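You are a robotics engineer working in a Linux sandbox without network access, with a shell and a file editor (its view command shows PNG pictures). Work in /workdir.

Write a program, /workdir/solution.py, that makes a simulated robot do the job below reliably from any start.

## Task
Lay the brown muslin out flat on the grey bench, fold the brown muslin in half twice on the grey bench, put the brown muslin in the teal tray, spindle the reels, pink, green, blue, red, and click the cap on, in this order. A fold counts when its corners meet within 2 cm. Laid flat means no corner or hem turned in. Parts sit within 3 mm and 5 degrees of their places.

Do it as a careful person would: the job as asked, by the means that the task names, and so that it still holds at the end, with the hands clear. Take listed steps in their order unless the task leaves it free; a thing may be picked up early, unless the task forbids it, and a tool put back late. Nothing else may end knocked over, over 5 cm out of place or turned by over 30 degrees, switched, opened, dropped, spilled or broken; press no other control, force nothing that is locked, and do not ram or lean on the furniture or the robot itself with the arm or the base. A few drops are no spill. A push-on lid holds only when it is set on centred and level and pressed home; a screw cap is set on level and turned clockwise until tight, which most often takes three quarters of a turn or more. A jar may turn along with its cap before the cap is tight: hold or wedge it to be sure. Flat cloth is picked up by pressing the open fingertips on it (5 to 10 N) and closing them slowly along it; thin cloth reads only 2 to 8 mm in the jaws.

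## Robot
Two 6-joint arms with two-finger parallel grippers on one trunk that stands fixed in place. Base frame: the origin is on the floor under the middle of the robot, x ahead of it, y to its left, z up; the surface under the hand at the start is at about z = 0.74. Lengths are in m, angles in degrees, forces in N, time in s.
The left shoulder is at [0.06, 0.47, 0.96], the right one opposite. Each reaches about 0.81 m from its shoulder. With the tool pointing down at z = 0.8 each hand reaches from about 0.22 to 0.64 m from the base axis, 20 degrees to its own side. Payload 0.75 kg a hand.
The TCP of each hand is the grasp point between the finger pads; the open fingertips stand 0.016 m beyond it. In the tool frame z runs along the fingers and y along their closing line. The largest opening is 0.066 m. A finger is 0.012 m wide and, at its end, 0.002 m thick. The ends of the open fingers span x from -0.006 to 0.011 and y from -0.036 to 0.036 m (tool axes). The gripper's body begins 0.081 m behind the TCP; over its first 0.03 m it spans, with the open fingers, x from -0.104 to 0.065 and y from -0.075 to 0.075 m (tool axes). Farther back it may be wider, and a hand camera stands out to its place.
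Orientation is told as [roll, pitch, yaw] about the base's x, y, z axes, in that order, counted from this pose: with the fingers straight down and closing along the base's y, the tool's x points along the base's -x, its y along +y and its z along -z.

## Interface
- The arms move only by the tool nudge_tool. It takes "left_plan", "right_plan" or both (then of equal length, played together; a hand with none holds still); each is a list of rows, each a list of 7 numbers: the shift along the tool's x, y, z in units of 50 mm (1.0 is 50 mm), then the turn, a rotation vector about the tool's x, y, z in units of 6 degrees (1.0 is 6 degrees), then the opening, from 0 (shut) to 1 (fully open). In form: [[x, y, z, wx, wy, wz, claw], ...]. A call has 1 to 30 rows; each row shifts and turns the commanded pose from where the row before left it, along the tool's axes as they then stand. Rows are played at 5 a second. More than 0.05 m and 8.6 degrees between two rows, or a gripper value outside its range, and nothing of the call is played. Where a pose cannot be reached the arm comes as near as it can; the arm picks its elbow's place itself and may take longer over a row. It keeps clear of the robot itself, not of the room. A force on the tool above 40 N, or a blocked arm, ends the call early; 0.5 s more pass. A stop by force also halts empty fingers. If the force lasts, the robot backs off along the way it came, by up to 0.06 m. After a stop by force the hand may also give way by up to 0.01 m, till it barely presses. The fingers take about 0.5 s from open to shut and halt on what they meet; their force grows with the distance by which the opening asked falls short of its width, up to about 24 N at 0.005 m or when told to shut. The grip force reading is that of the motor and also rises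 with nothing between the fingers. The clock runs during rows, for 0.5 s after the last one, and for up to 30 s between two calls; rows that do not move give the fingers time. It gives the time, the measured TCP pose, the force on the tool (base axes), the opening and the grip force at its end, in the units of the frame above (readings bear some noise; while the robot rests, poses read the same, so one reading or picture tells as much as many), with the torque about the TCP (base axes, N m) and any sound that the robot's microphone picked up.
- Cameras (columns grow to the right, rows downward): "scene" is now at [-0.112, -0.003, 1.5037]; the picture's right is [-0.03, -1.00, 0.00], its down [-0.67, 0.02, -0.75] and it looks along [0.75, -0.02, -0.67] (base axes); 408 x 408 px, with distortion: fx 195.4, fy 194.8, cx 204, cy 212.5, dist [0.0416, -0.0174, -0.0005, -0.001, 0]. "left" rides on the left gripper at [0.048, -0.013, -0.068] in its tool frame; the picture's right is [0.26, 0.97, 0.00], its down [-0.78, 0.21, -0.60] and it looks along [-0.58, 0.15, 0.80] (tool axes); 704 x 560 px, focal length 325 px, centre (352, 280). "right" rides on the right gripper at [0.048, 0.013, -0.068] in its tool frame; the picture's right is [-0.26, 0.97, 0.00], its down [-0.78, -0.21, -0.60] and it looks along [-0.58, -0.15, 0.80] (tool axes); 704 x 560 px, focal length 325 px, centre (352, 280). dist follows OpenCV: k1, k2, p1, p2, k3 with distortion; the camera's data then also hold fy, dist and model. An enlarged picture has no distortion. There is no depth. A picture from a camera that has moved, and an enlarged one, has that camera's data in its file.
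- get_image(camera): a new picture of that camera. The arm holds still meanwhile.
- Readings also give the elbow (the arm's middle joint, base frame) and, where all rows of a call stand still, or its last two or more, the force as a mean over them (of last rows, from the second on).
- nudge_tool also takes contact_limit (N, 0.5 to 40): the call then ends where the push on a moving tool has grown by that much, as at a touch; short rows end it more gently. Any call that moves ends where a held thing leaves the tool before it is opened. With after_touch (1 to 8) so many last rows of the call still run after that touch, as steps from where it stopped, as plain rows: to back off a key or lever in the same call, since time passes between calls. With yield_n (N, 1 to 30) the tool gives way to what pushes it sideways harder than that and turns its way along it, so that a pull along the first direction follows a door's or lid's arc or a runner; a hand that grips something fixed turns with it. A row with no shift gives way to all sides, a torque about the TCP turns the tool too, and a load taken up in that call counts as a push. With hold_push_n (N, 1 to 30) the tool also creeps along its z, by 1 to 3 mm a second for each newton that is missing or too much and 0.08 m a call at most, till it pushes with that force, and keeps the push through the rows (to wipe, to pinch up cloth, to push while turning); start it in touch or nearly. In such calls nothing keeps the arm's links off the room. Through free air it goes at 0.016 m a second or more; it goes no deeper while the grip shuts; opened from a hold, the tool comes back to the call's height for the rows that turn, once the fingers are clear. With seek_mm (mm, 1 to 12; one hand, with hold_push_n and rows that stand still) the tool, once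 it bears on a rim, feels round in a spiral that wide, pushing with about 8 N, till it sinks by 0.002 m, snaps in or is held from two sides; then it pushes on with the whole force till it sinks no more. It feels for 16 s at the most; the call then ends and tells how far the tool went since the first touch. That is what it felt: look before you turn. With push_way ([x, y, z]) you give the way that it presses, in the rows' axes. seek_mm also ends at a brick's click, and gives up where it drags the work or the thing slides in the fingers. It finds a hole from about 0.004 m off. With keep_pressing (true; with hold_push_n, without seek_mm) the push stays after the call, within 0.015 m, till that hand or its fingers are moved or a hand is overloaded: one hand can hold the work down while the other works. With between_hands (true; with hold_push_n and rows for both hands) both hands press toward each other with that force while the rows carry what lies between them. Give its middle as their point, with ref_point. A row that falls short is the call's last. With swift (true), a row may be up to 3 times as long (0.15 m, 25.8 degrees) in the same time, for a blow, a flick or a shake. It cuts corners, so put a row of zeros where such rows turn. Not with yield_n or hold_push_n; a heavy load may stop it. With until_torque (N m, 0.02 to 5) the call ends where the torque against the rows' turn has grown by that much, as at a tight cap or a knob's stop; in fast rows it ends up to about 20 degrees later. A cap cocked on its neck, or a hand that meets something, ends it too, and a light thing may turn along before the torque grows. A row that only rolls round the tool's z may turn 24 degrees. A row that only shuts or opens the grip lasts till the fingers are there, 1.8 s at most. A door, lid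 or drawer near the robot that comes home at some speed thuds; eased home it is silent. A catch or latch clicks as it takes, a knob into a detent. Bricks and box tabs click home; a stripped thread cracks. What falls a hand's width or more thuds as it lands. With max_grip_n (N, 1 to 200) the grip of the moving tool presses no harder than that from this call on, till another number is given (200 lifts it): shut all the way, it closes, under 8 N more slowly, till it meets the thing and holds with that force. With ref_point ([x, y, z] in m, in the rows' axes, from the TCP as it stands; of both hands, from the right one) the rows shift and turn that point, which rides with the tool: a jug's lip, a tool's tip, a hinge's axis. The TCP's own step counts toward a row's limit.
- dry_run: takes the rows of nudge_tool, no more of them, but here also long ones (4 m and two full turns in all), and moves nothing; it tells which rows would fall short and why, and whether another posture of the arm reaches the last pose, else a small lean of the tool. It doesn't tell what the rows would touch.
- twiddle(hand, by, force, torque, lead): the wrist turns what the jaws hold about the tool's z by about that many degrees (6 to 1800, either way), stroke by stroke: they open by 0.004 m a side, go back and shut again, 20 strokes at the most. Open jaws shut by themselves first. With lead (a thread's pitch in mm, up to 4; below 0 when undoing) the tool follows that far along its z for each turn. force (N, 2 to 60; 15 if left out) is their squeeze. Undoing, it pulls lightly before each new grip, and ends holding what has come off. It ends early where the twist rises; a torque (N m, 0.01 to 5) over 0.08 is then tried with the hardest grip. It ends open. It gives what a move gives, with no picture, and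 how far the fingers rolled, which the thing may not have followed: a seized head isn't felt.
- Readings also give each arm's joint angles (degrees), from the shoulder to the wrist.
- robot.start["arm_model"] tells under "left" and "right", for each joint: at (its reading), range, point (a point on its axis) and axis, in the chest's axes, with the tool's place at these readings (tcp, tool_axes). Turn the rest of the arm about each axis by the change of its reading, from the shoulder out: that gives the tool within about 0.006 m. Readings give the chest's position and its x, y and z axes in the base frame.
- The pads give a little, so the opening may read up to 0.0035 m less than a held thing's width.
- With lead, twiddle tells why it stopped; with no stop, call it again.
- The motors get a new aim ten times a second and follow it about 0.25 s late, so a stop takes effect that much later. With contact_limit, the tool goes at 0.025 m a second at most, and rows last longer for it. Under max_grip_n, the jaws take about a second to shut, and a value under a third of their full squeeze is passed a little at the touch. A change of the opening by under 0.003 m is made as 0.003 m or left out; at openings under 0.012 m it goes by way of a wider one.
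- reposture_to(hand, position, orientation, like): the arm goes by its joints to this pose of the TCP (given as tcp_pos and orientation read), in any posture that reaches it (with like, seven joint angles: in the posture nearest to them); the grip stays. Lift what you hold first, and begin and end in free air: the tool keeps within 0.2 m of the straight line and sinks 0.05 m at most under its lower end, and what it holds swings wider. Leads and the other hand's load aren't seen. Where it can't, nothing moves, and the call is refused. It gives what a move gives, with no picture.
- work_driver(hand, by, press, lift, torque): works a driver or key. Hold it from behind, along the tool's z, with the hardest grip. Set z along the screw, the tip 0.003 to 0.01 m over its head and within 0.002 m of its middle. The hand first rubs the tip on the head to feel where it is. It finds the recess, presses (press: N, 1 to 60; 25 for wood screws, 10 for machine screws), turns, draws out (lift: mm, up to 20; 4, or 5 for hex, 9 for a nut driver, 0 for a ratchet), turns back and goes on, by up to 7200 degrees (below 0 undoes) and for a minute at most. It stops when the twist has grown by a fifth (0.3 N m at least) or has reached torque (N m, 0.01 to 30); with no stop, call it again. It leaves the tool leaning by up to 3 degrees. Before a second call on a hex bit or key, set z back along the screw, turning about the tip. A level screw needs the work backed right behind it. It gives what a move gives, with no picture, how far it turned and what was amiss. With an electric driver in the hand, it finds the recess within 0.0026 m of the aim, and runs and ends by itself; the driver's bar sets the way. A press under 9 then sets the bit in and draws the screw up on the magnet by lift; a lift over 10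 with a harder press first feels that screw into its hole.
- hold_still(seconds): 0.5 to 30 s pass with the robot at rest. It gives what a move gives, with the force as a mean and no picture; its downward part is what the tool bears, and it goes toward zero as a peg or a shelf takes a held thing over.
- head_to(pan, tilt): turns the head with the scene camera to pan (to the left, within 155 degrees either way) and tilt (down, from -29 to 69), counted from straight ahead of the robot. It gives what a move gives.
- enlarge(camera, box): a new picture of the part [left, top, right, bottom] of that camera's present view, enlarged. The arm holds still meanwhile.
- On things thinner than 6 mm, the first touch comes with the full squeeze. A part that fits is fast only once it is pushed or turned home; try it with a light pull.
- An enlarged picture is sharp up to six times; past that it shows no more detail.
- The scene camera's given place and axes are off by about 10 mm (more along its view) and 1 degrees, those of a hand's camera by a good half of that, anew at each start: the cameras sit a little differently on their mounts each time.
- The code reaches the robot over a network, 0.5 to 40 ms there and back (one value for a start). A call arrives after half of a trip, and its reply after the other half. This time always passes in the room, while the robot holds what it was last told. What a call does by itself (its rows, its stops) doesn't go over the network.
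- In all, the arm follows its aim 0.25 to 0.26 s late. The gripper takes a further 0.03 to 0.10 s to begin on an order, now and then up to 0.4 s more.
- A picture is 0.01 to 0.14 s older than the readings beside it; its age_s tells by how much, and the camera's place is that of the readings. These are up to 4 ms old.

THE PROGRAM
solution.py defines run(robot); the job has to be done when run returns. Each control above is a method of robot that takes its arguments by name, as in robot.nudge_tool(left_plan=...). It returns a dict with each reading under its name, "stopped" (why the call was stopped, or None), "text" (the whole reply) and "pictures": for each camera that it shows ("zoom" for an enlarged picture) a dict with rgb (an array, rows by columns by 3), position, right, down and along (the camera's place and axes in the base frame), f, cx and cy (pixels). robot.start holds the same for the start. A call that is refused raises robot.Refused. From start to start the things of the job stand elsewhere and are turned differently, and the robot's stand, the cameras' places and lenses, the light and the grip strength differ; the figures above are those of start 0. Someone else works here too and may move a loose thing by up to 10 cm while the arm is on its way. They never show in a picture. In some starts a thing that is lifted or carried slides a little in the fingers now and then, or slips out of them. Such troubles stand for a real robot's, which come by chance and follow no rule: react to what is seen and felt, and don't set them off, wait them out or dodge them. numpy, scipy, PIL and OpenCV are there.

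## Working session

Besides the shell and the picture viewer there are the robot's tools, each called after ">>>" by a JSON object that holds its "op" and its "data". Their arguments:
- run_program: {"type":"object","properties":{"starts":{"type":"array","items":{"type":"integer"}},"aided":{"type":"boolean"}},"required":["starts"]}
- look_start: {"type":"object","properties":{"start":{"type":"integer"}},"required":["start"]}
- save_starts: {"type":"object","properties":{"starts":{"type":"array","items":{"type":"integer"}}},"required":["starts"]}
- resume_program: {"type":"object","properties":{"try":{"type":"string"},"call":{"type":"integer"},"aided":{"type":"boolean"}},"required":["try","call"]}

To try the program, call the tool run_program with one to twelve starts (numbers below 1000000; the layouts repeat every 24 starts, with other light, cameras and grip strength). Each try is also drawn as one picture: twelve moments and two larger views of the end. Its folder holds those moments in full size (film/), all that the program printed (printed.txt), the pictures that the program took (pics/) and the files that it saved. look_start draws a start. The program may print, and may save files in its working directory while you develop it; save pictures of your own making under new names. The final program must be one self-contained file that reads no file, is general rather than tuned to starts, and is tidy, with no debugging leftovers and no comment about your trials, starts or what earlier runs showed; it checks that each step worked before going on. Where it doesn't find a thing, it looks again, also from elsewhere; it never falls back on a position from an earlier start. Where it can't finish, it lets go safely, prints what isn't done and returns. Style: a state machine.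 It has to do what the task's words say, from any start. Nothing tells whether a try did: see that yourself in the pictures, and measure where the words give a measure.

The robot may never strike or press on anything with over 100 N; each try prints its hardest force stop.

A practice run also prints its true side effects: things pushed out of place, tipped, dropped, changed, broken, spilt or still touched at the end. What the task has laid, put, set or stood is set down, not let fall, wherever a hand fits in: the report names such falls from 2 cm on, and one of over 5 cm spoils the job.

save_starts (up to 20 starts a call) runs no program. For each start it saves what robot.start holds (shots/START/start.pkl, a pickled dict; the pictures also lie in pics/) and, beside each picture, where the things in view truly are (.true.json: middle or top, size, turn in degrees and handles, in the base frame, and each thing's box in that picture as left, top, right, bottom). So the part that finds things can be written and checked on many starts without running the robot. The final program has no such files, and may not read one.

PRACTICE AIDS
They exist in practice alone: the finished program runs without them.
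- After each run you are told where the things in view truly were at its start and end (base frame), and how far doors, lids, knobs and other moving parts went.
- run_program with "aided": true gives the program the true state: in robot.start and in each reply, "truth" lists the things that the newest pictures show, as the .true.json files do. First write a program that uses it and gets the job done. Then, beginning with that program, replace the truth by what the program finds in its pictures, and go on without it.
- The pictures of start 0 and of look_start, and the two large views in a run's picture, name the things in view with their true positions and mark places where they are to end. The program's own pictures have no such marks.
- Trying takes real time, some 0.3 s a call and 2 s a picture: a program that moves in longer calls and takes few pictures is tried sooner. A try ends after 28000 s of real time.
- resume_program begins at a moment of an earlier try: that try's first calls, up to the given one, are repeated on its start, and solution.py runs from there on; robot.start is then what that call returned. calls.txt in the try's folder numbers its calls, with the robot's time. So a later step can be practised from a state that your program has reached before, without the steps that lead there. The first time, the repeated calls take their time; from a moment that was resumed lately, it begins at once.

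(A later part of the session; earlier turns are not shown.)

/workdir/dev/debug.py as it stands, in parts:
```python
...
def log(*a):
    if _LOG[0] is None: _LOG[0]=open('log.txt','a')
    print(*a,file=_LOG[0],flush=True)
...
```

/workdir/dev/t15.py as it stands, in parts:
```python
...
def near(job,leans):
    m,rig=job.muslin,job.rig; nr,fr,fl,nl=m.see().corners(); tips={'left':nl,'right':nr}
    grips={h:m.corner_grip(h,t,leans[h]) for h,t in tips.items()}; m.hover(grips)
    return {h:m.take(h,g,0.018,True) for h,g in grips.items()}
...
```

View /workdir/view/a.png

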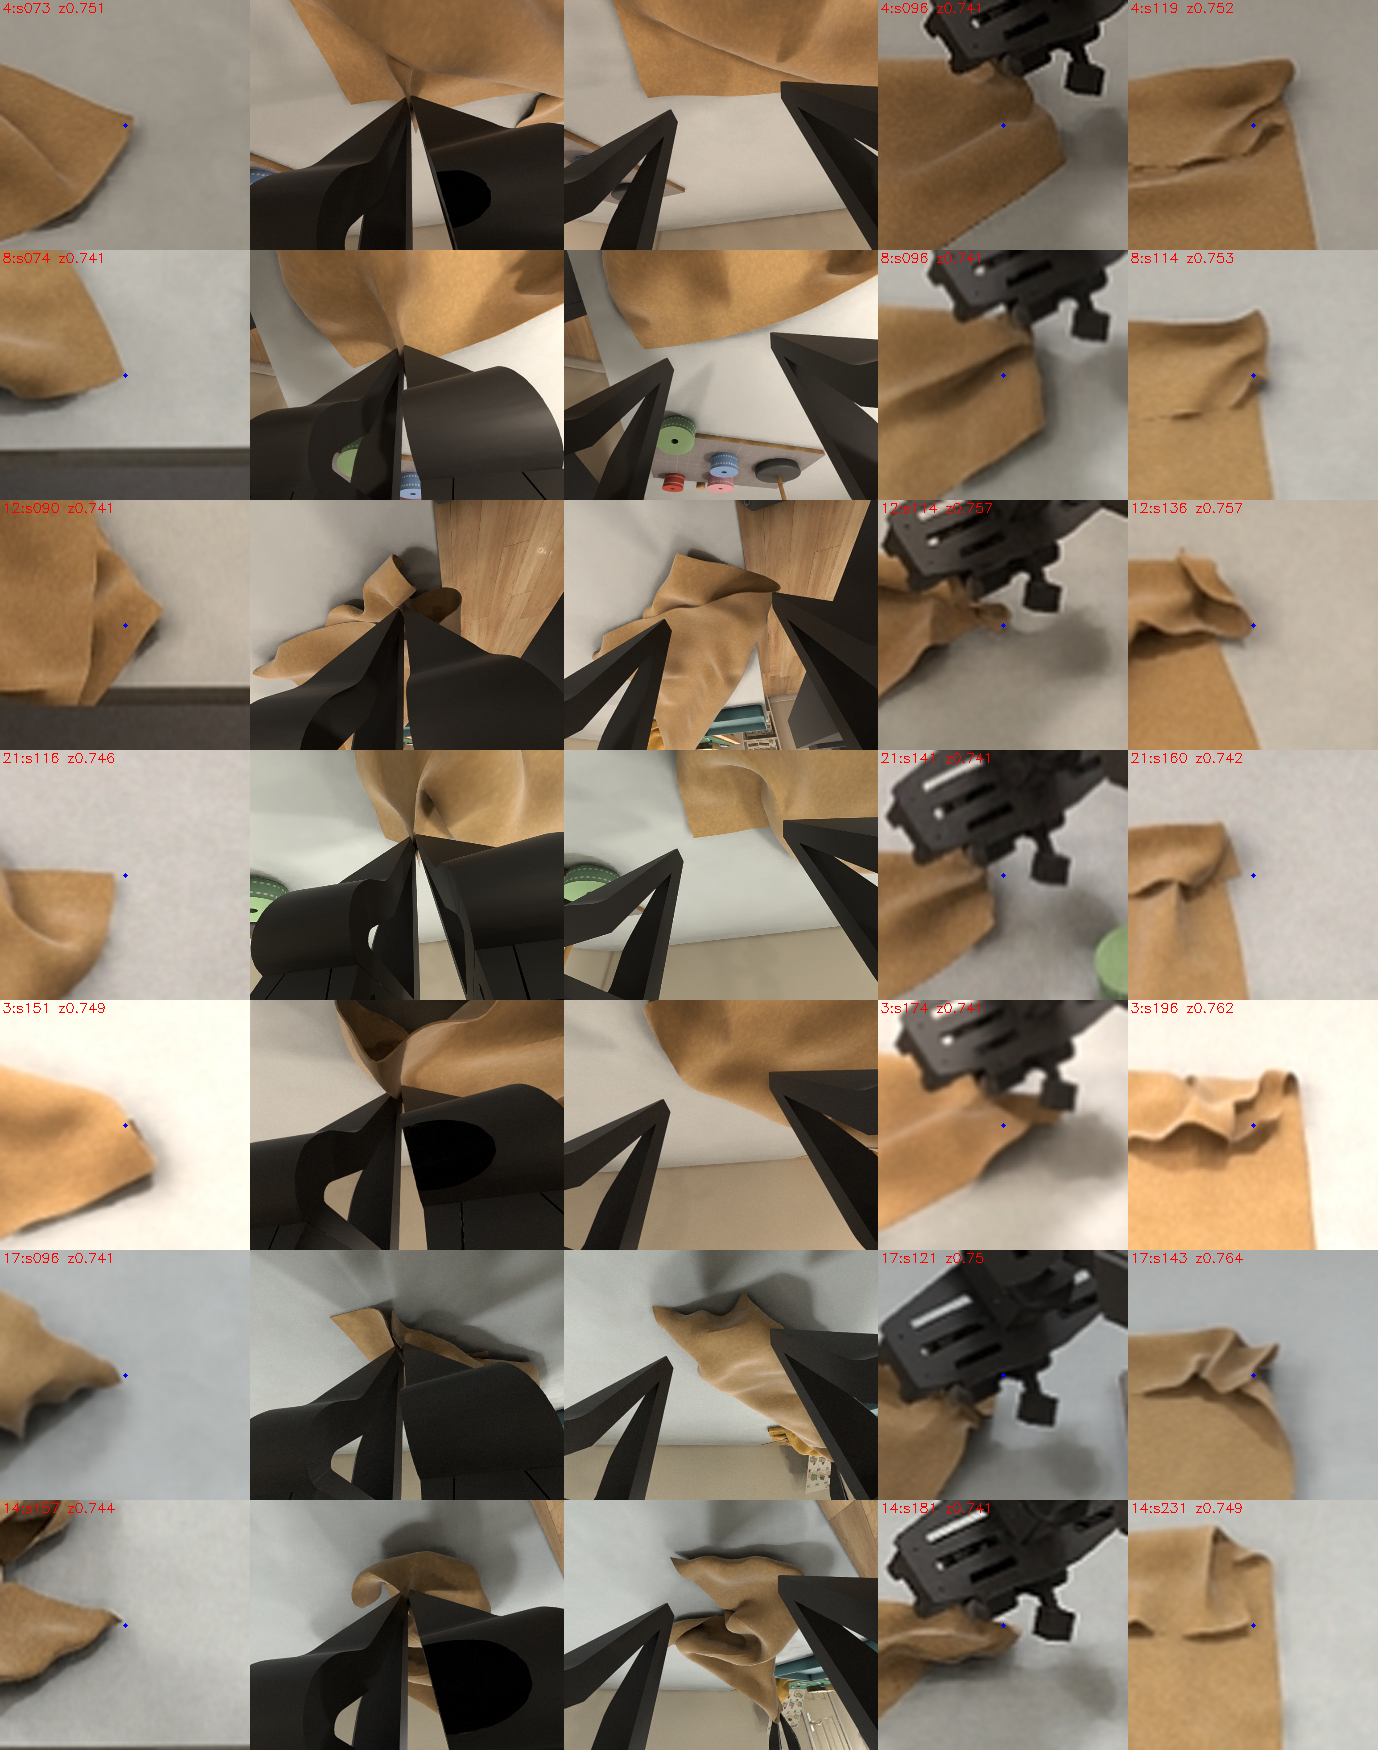

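```bash
cd /workdir; cat > /tmp/v2.py <<'EOF'
import re,sys,numpy as np
for s in (2,3,4,8,9,12,21,0,1,5,14,17):
    L=open(f'/workdir/runs/145_start{s}/log.txt').read().splitlines(); k=0
    for i,l in enumerate(L):
        if 'checkpoint' in l and 'overhang' in l:
            out=[]
            js=[j for j in range(i,len(L)) if re.match(r's\d+ share',L[j])][:3]
            for j in (js[0],js[-1]):
                C=np.array(eval(re.search(r'\[\[.*\]\]',L[j+1]).group())); o=re.search(r'open (\S+)',L[j+1]).group(1)
                far=C[np.argsort(-C[:,0])[:2]]; far=far[np.argsort(far[:,1])]; near=C[np.argsort(-C[:,0])[2:]]; near=near[np.argsort(near[:,1])]
                out.append(f"{L[j][:4]} farR-farL {np.round((far[0]-far[1])[:2]*1000).astype(int)} z{int(far[0,2]*1000-740)},{int(far[1,2]*1000-740)}"+(f" near {np.round((near[0]-near[1])[:2]*1000).astype(int)} z{int(near[0,2]*1000-740)},{int(near[1,2]*1000-740)} open {o} "+' '.join(re.findall(r'a\d+ c\S+ b[\d.]+',L[j])).replace(' c','/').replace(' b','/') if j==js[-1] else ''))
            k+=1
            if k<=4: print(s,' -> '.join(out))
EOF
python /tmp/v2.py
```

```text
2 s175 farR-farL [   5 -352] z4,4 -> s212 farR-farL [   6 -353] z5,5 near [  -6 -338] z-19,-17 open 0.84 a80/3.0/0.0 a89/1.1/0.0 a93/0.7/0.0 a66/5.3/9.0
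2 s212 farR-farL [   6 -353] z5,5 -> s247 farR-farL [ -18 -350] z5,5 near [   1 -337] z-28,-17 open 0.8 a72/2.6/0.0 a82/1.9/3.4 a87/0.7/3.6 a71/4.4/8.2
2 s247 farR-farL [ -18 -350] z5,5 -> s289 farR-farL [  10 -322] z12,2 near [  12 -356] z1,1 open 0.72 a91/1.0/0.0 a130/1.5/0.0 a77/5.5/8.7 a93/0.7/2.5
2 s311 farR-farL [   1 -350] z1,2 -> s325 farR-farL [ -11 -347] z1,1 near [ -16 -353] z1,1 open 0.98 a91/0.8/0.0 a87/1.0/5.2 a79/1.3/5.5 a94/0.7/1.7
3 s218 farR-farL [ -17 -323] z1,1 -> s252 farR-farL [ -16 -326] z1,1 near [  -1 -350] z-24,-19 open 0.81 a60/6.4/8.6 a79/1.6/2.9 a89/0.6/6.1 a74/5.2/6.9
3 s252 farR-farL [ -16 -326] z1,1 -> s289 farR-farL [ -22 -325] z1,1 near [  -2 -347] z-20,-18 open 0.82 a67/6.9/6.8 a80/1.2/1.9 a89/0.6/5.2 a132/5.4/0.0
3 s289 farR-farL [ -22 -325] z1,1 -> s339 farR-farL [   8 -337] z2,2 near [  26 -327] z19,6 open 0.73 a129/3.5/0.0 a95/2.8/3.3 a83/0.8/2.1 a91/0.7/2.8
3 s391 farR-farL [ -16 -333] z1,1 -> s426 farR-farL [ -22 -328] z1,1 near [  -8 -348] z-12,-22 open 0.8 a97/4.5/0.0 a76/1.8/3.2 a90/0.7/4.5 a90/9.2/0.0
4 s142 farR-farL [  -5 -334] z1,1 -> s177 farR-farL [  -9 -332] z1,1 near [  -9 -354] z-24,-29 open 0.82 a114/6.7/0.0 a73/1.8/8.5 a94/2.7/2.1 a104/5.5/0.0
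4 s177 farR-farL [  -9 -332] z1,1 -> s211 farR-farL [  -2 -333] z1,1 near [  -4 -351] z-13,-27 open 0.8 a155/5.2/0.0 a63/2.2/12.6 a86/4.9/3.6 a104/5.7/0.0
4 s211 farR-farL [  -2 -333] z1,1 -> s264 farR-farL [  -4 -346] z2,5 near [  28 -342] z12,1 open 0.73 a111/2.9/4.4 a93/3.7/3.6 a95/2.1/5.0 a92/0.7/0.0
4 s288 farR-farL [ -31 -355] z1,1 -> s325 farR-farL [  -8 -355] z1,1 near [   8 -334] z-28,-4 open 0.81 a142/5.5/0.0 a75/1.4/2.7 a93/0.6/1.4 a345/6.9/0.0
8 s135 farR-farL [  -3 -335] z1,1 -> s169 farR-farL [   3 -337] z1,1 near [  -9 -344] z-6,-31 open 0.81 a70/5.0/0.0 a77/2.9/8.9 a94/2.0/0.0 a133/7.4/0.0
8 s169 farR-farL [   3 -337] z1,1 -> s207 farR-farL [ -25 -333] z1,1 near [  13 -324] z36,-38 open 0.8 a50/7.5/11.3 a74/1.8/4.0 a92/0.7/0.0 a313/6.6/0.0
8 s207 farR-farL [ -25 -333] z1,1 -> s248 farR-farL [ -20 -347] z4,2 near [  24 -342] z12,1 open 0.73 a104/3.6/6.8 a79/3.7/10.5 a85/2.5/12.2 a90/0.0/1.7
8 s269 farR-farL [ -18 -350] z1,1 -> s291 farR-farL [ -13 -348] z1,1 near [   1 -341] z13,1 open 0.98 a102/3.1/7.1 a89/1.0/5.1 a88/2.5/4.4 a95/0.6/0.0
9 s287 farR-farL [  -1 -351] z8,4 -> s301 farR-farL [ -18 -347] z8,2 near [ -13 -347] z4,6 open 0.97 a98/0.8/2.4 a94/1.6/0.0 a91/1.4/0.0 a96/1.7/1.8
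9 s597 farR-farL [  19 -344] z14,1 -> s632 farR-farL [  28 -339] z13,1 near [  11 -326] z-20,-14 open 0.77 a77/1.6/0.0 a82/2.0/0.0 a69/3.4/6.7 a129/6.6/0.0
9 s632 farR-farL [  28 -339] z13,1 -> s667 farR-farL [  27 -337] z13,1 near [  11 -342] z-29,-28 open 0.79 a77/1.0/0.0 a88/2.3/0.0 a67/5.5/10.4 a14/7.0/31.6
9 s667 farR-farL [  27 -337] z13,1 -> s680 farR-farL [ -10 -336] z13,1 near [ -28 -345] z2,21 open 0.95 a94/1.0/0.0 a100/2.8/0.0 a88/1.9/2.5 a115/2.6/0.0
12 s160 farR-farL [ -54 -312] z1,1 -> s194 farR-farL [ -50 -339] z1,1 near [  13 -353] z-36,-25 open 0.79 a79/0.9/0.0 a85/1.6/5.4 a90/0.0/1.4 a88/5.0/0.0
12 s194 farR-farL [ -50 -339] z1,1 -> s228 farR-farL [ -28 -339] z1,1 near [ -22 -347] z-11,-18 open 0.81 a79/1.5/0.0 a102/2.1/0.0 a89/0.8/2.9 a87/3.4/4.7
12 s228 farR-farL [ -28 -339] z1,1 -> s271 farR-farL [ -18 -339] z5,2 near [  29 -341] z26,1 open 0.72 a122/2.1/4.0 a96/1.1/3.4 a102/2.8/6.7 a92/0.8/0.0
12 s292 farR-farL [ -15 -350] z1,1 -> s330 farR-farL [ -17 -348] z1,1 near [ -15 -341] z-21,-17 open 0.81 a76/1.5/0.0 a82/1.7/5.1 a85/0.8/3.9 a127/5.5/0.0
21 s183 farR-farL [  -8 -346] z1,1 -> s218 farR-farL [  -2 -346] z1,1 near [  -5 -345] z-6,-21 open 0.83 a89/3.4/0.0 a77/1.3/3.3 a92/1.1/2.2 a131/3.9/0.0
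21 s218 farR-farL [  -2 -346] z1,1 -> s254 farR-farL [   0 -344] z1,1 near [   5 -340] z-35,-13 open 0.77 a100/3.8/1.8 a68/1.5/3.2 a86/2.5/4.0 a131/2.0/0.0
21 s254 farR-farL [   0 -344] z1,1 -> s295 farR-farL [  -4 -343] z2,15 near [  36 -338] z19,1 open 0.73 a122/4.3/5.7 a82/2.6/4.4 a87/2.0/5.4 a91/0.8/0.0
21 s466 farR-farL [  -5 -330] z8,1 -> s502 farR-farL [  18 -330] z6,1 near [ -19 -348] z-46,-31 open 0.76 a62/3.3/5.5 a83/1.7/4.0 a124/1.8/0.0 a120/0.9/0.0
0 s273 farR-farL [  14 -337] z9,12 -> s287 farR-farL [   0 -336] z9,12 near [  -7 -349] z3,1 open 0.97 a93/0.7/0.0 a99/2.0/0.0 a95/2.0/2.2 a91/1.1/3.3
1 s277 farR-farL [ -23 -343] z10,2 -> s291 farR-farL [ -15 -345] z11,4 near [ -16 -344] z1,1 open 0.98 a89/1.7/2.1 a88/2.9/0.0 a93/1.2/2.7 a93/0.9/0.0
1 s599 farR-farL [  -3 -331] z4,1 -> s636 farR-farL [   9 -333] z5,1 near [   5 -347] z-18,-18 open 0.81 a78/5.4/0.0 a76/1.3/3.0 a93/2.9/4.3 a122/2.9/0.0
1 s636 farR-farL [   9 -333] z5,1 -> s650 farR-farL [   0 -337] z5,1 near [ -15 -345] z5,2 open 0.96 a93/1.4/0.0 a82/2.1/5.5 a87/4.0/7.7 a87/1.0/2.4
5 s218 farR-farL [  24 -326] z1,16 -> s232 farR-farL [   0 -336] z1,18 near [ -13 -345] z1,1 open 0.98 a90/0.6/2.0 a91/1.4/2.6 a89/0.9/0.0 a95/0.6/3.0
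5 s707 farR-farL [  -4 -348] z1,1 -> s742 farR-farL [  -1 -331] z1,1 near [  20 -345] z-26,-18 open 0.8 a74/1.7/0.0 a82/1.0/5.9 a87/1.8/2.1 a130/6.5/0.0
5 s742 farR-farL [  -1 -331] z1,1 near [  20 -345] z-26,-18 open 0.8 a74/1.7/0.0 a82/1.0/5.9 a87/1.8/2.1 a130/6.5/0.0 -> s742 farR-farL [  -1 -331] z1,1 near [  20 -345] z-26,-18 open 0.8 a74/1.7/0.0 a82/1.0/5.9 a87/1.8/2.1 a130/6.5/0.0
14 s253 farR-farL [   6 -353] z1,1 -> s267 farR-farL [  -8 -349] z1,1 near [ -11 -343] z1,1 open 0.98 a96/0.7/0.0 a105/1.0/0.0 a96/1.2/0.0 a99/1.7/2.4
17 s166 farR-farL [   3 -341] z1,5 -> s180 farR-farL [ -11 -347] z1,1 near [ -16 -351] z2,1 open 0.98 a90/0.7/0.0 a97/1.5/2.5 a102/0.9/0.0 a92/1.1/0.0
17 s487 farR-farL [  -6 -343] z9,1 -> s509 farR-farL [ -14 -345] z8,1 near [  -7 -332] z19,4 open 0.96 a95/1.4/1.3 a104/2.6/0.0 a92/3.5/2.2 a96/1.2/3.3
17 s573 farR-farL [   6 -350] z11,3 -> s587 farR-farL [   6 -349] z9,3 near [  -4 -344] z3,5 open 0.96 a101/0.6/0.0 a84/2.2/1.6 a90/1.4/0.0 a94/1.1/3.3
```

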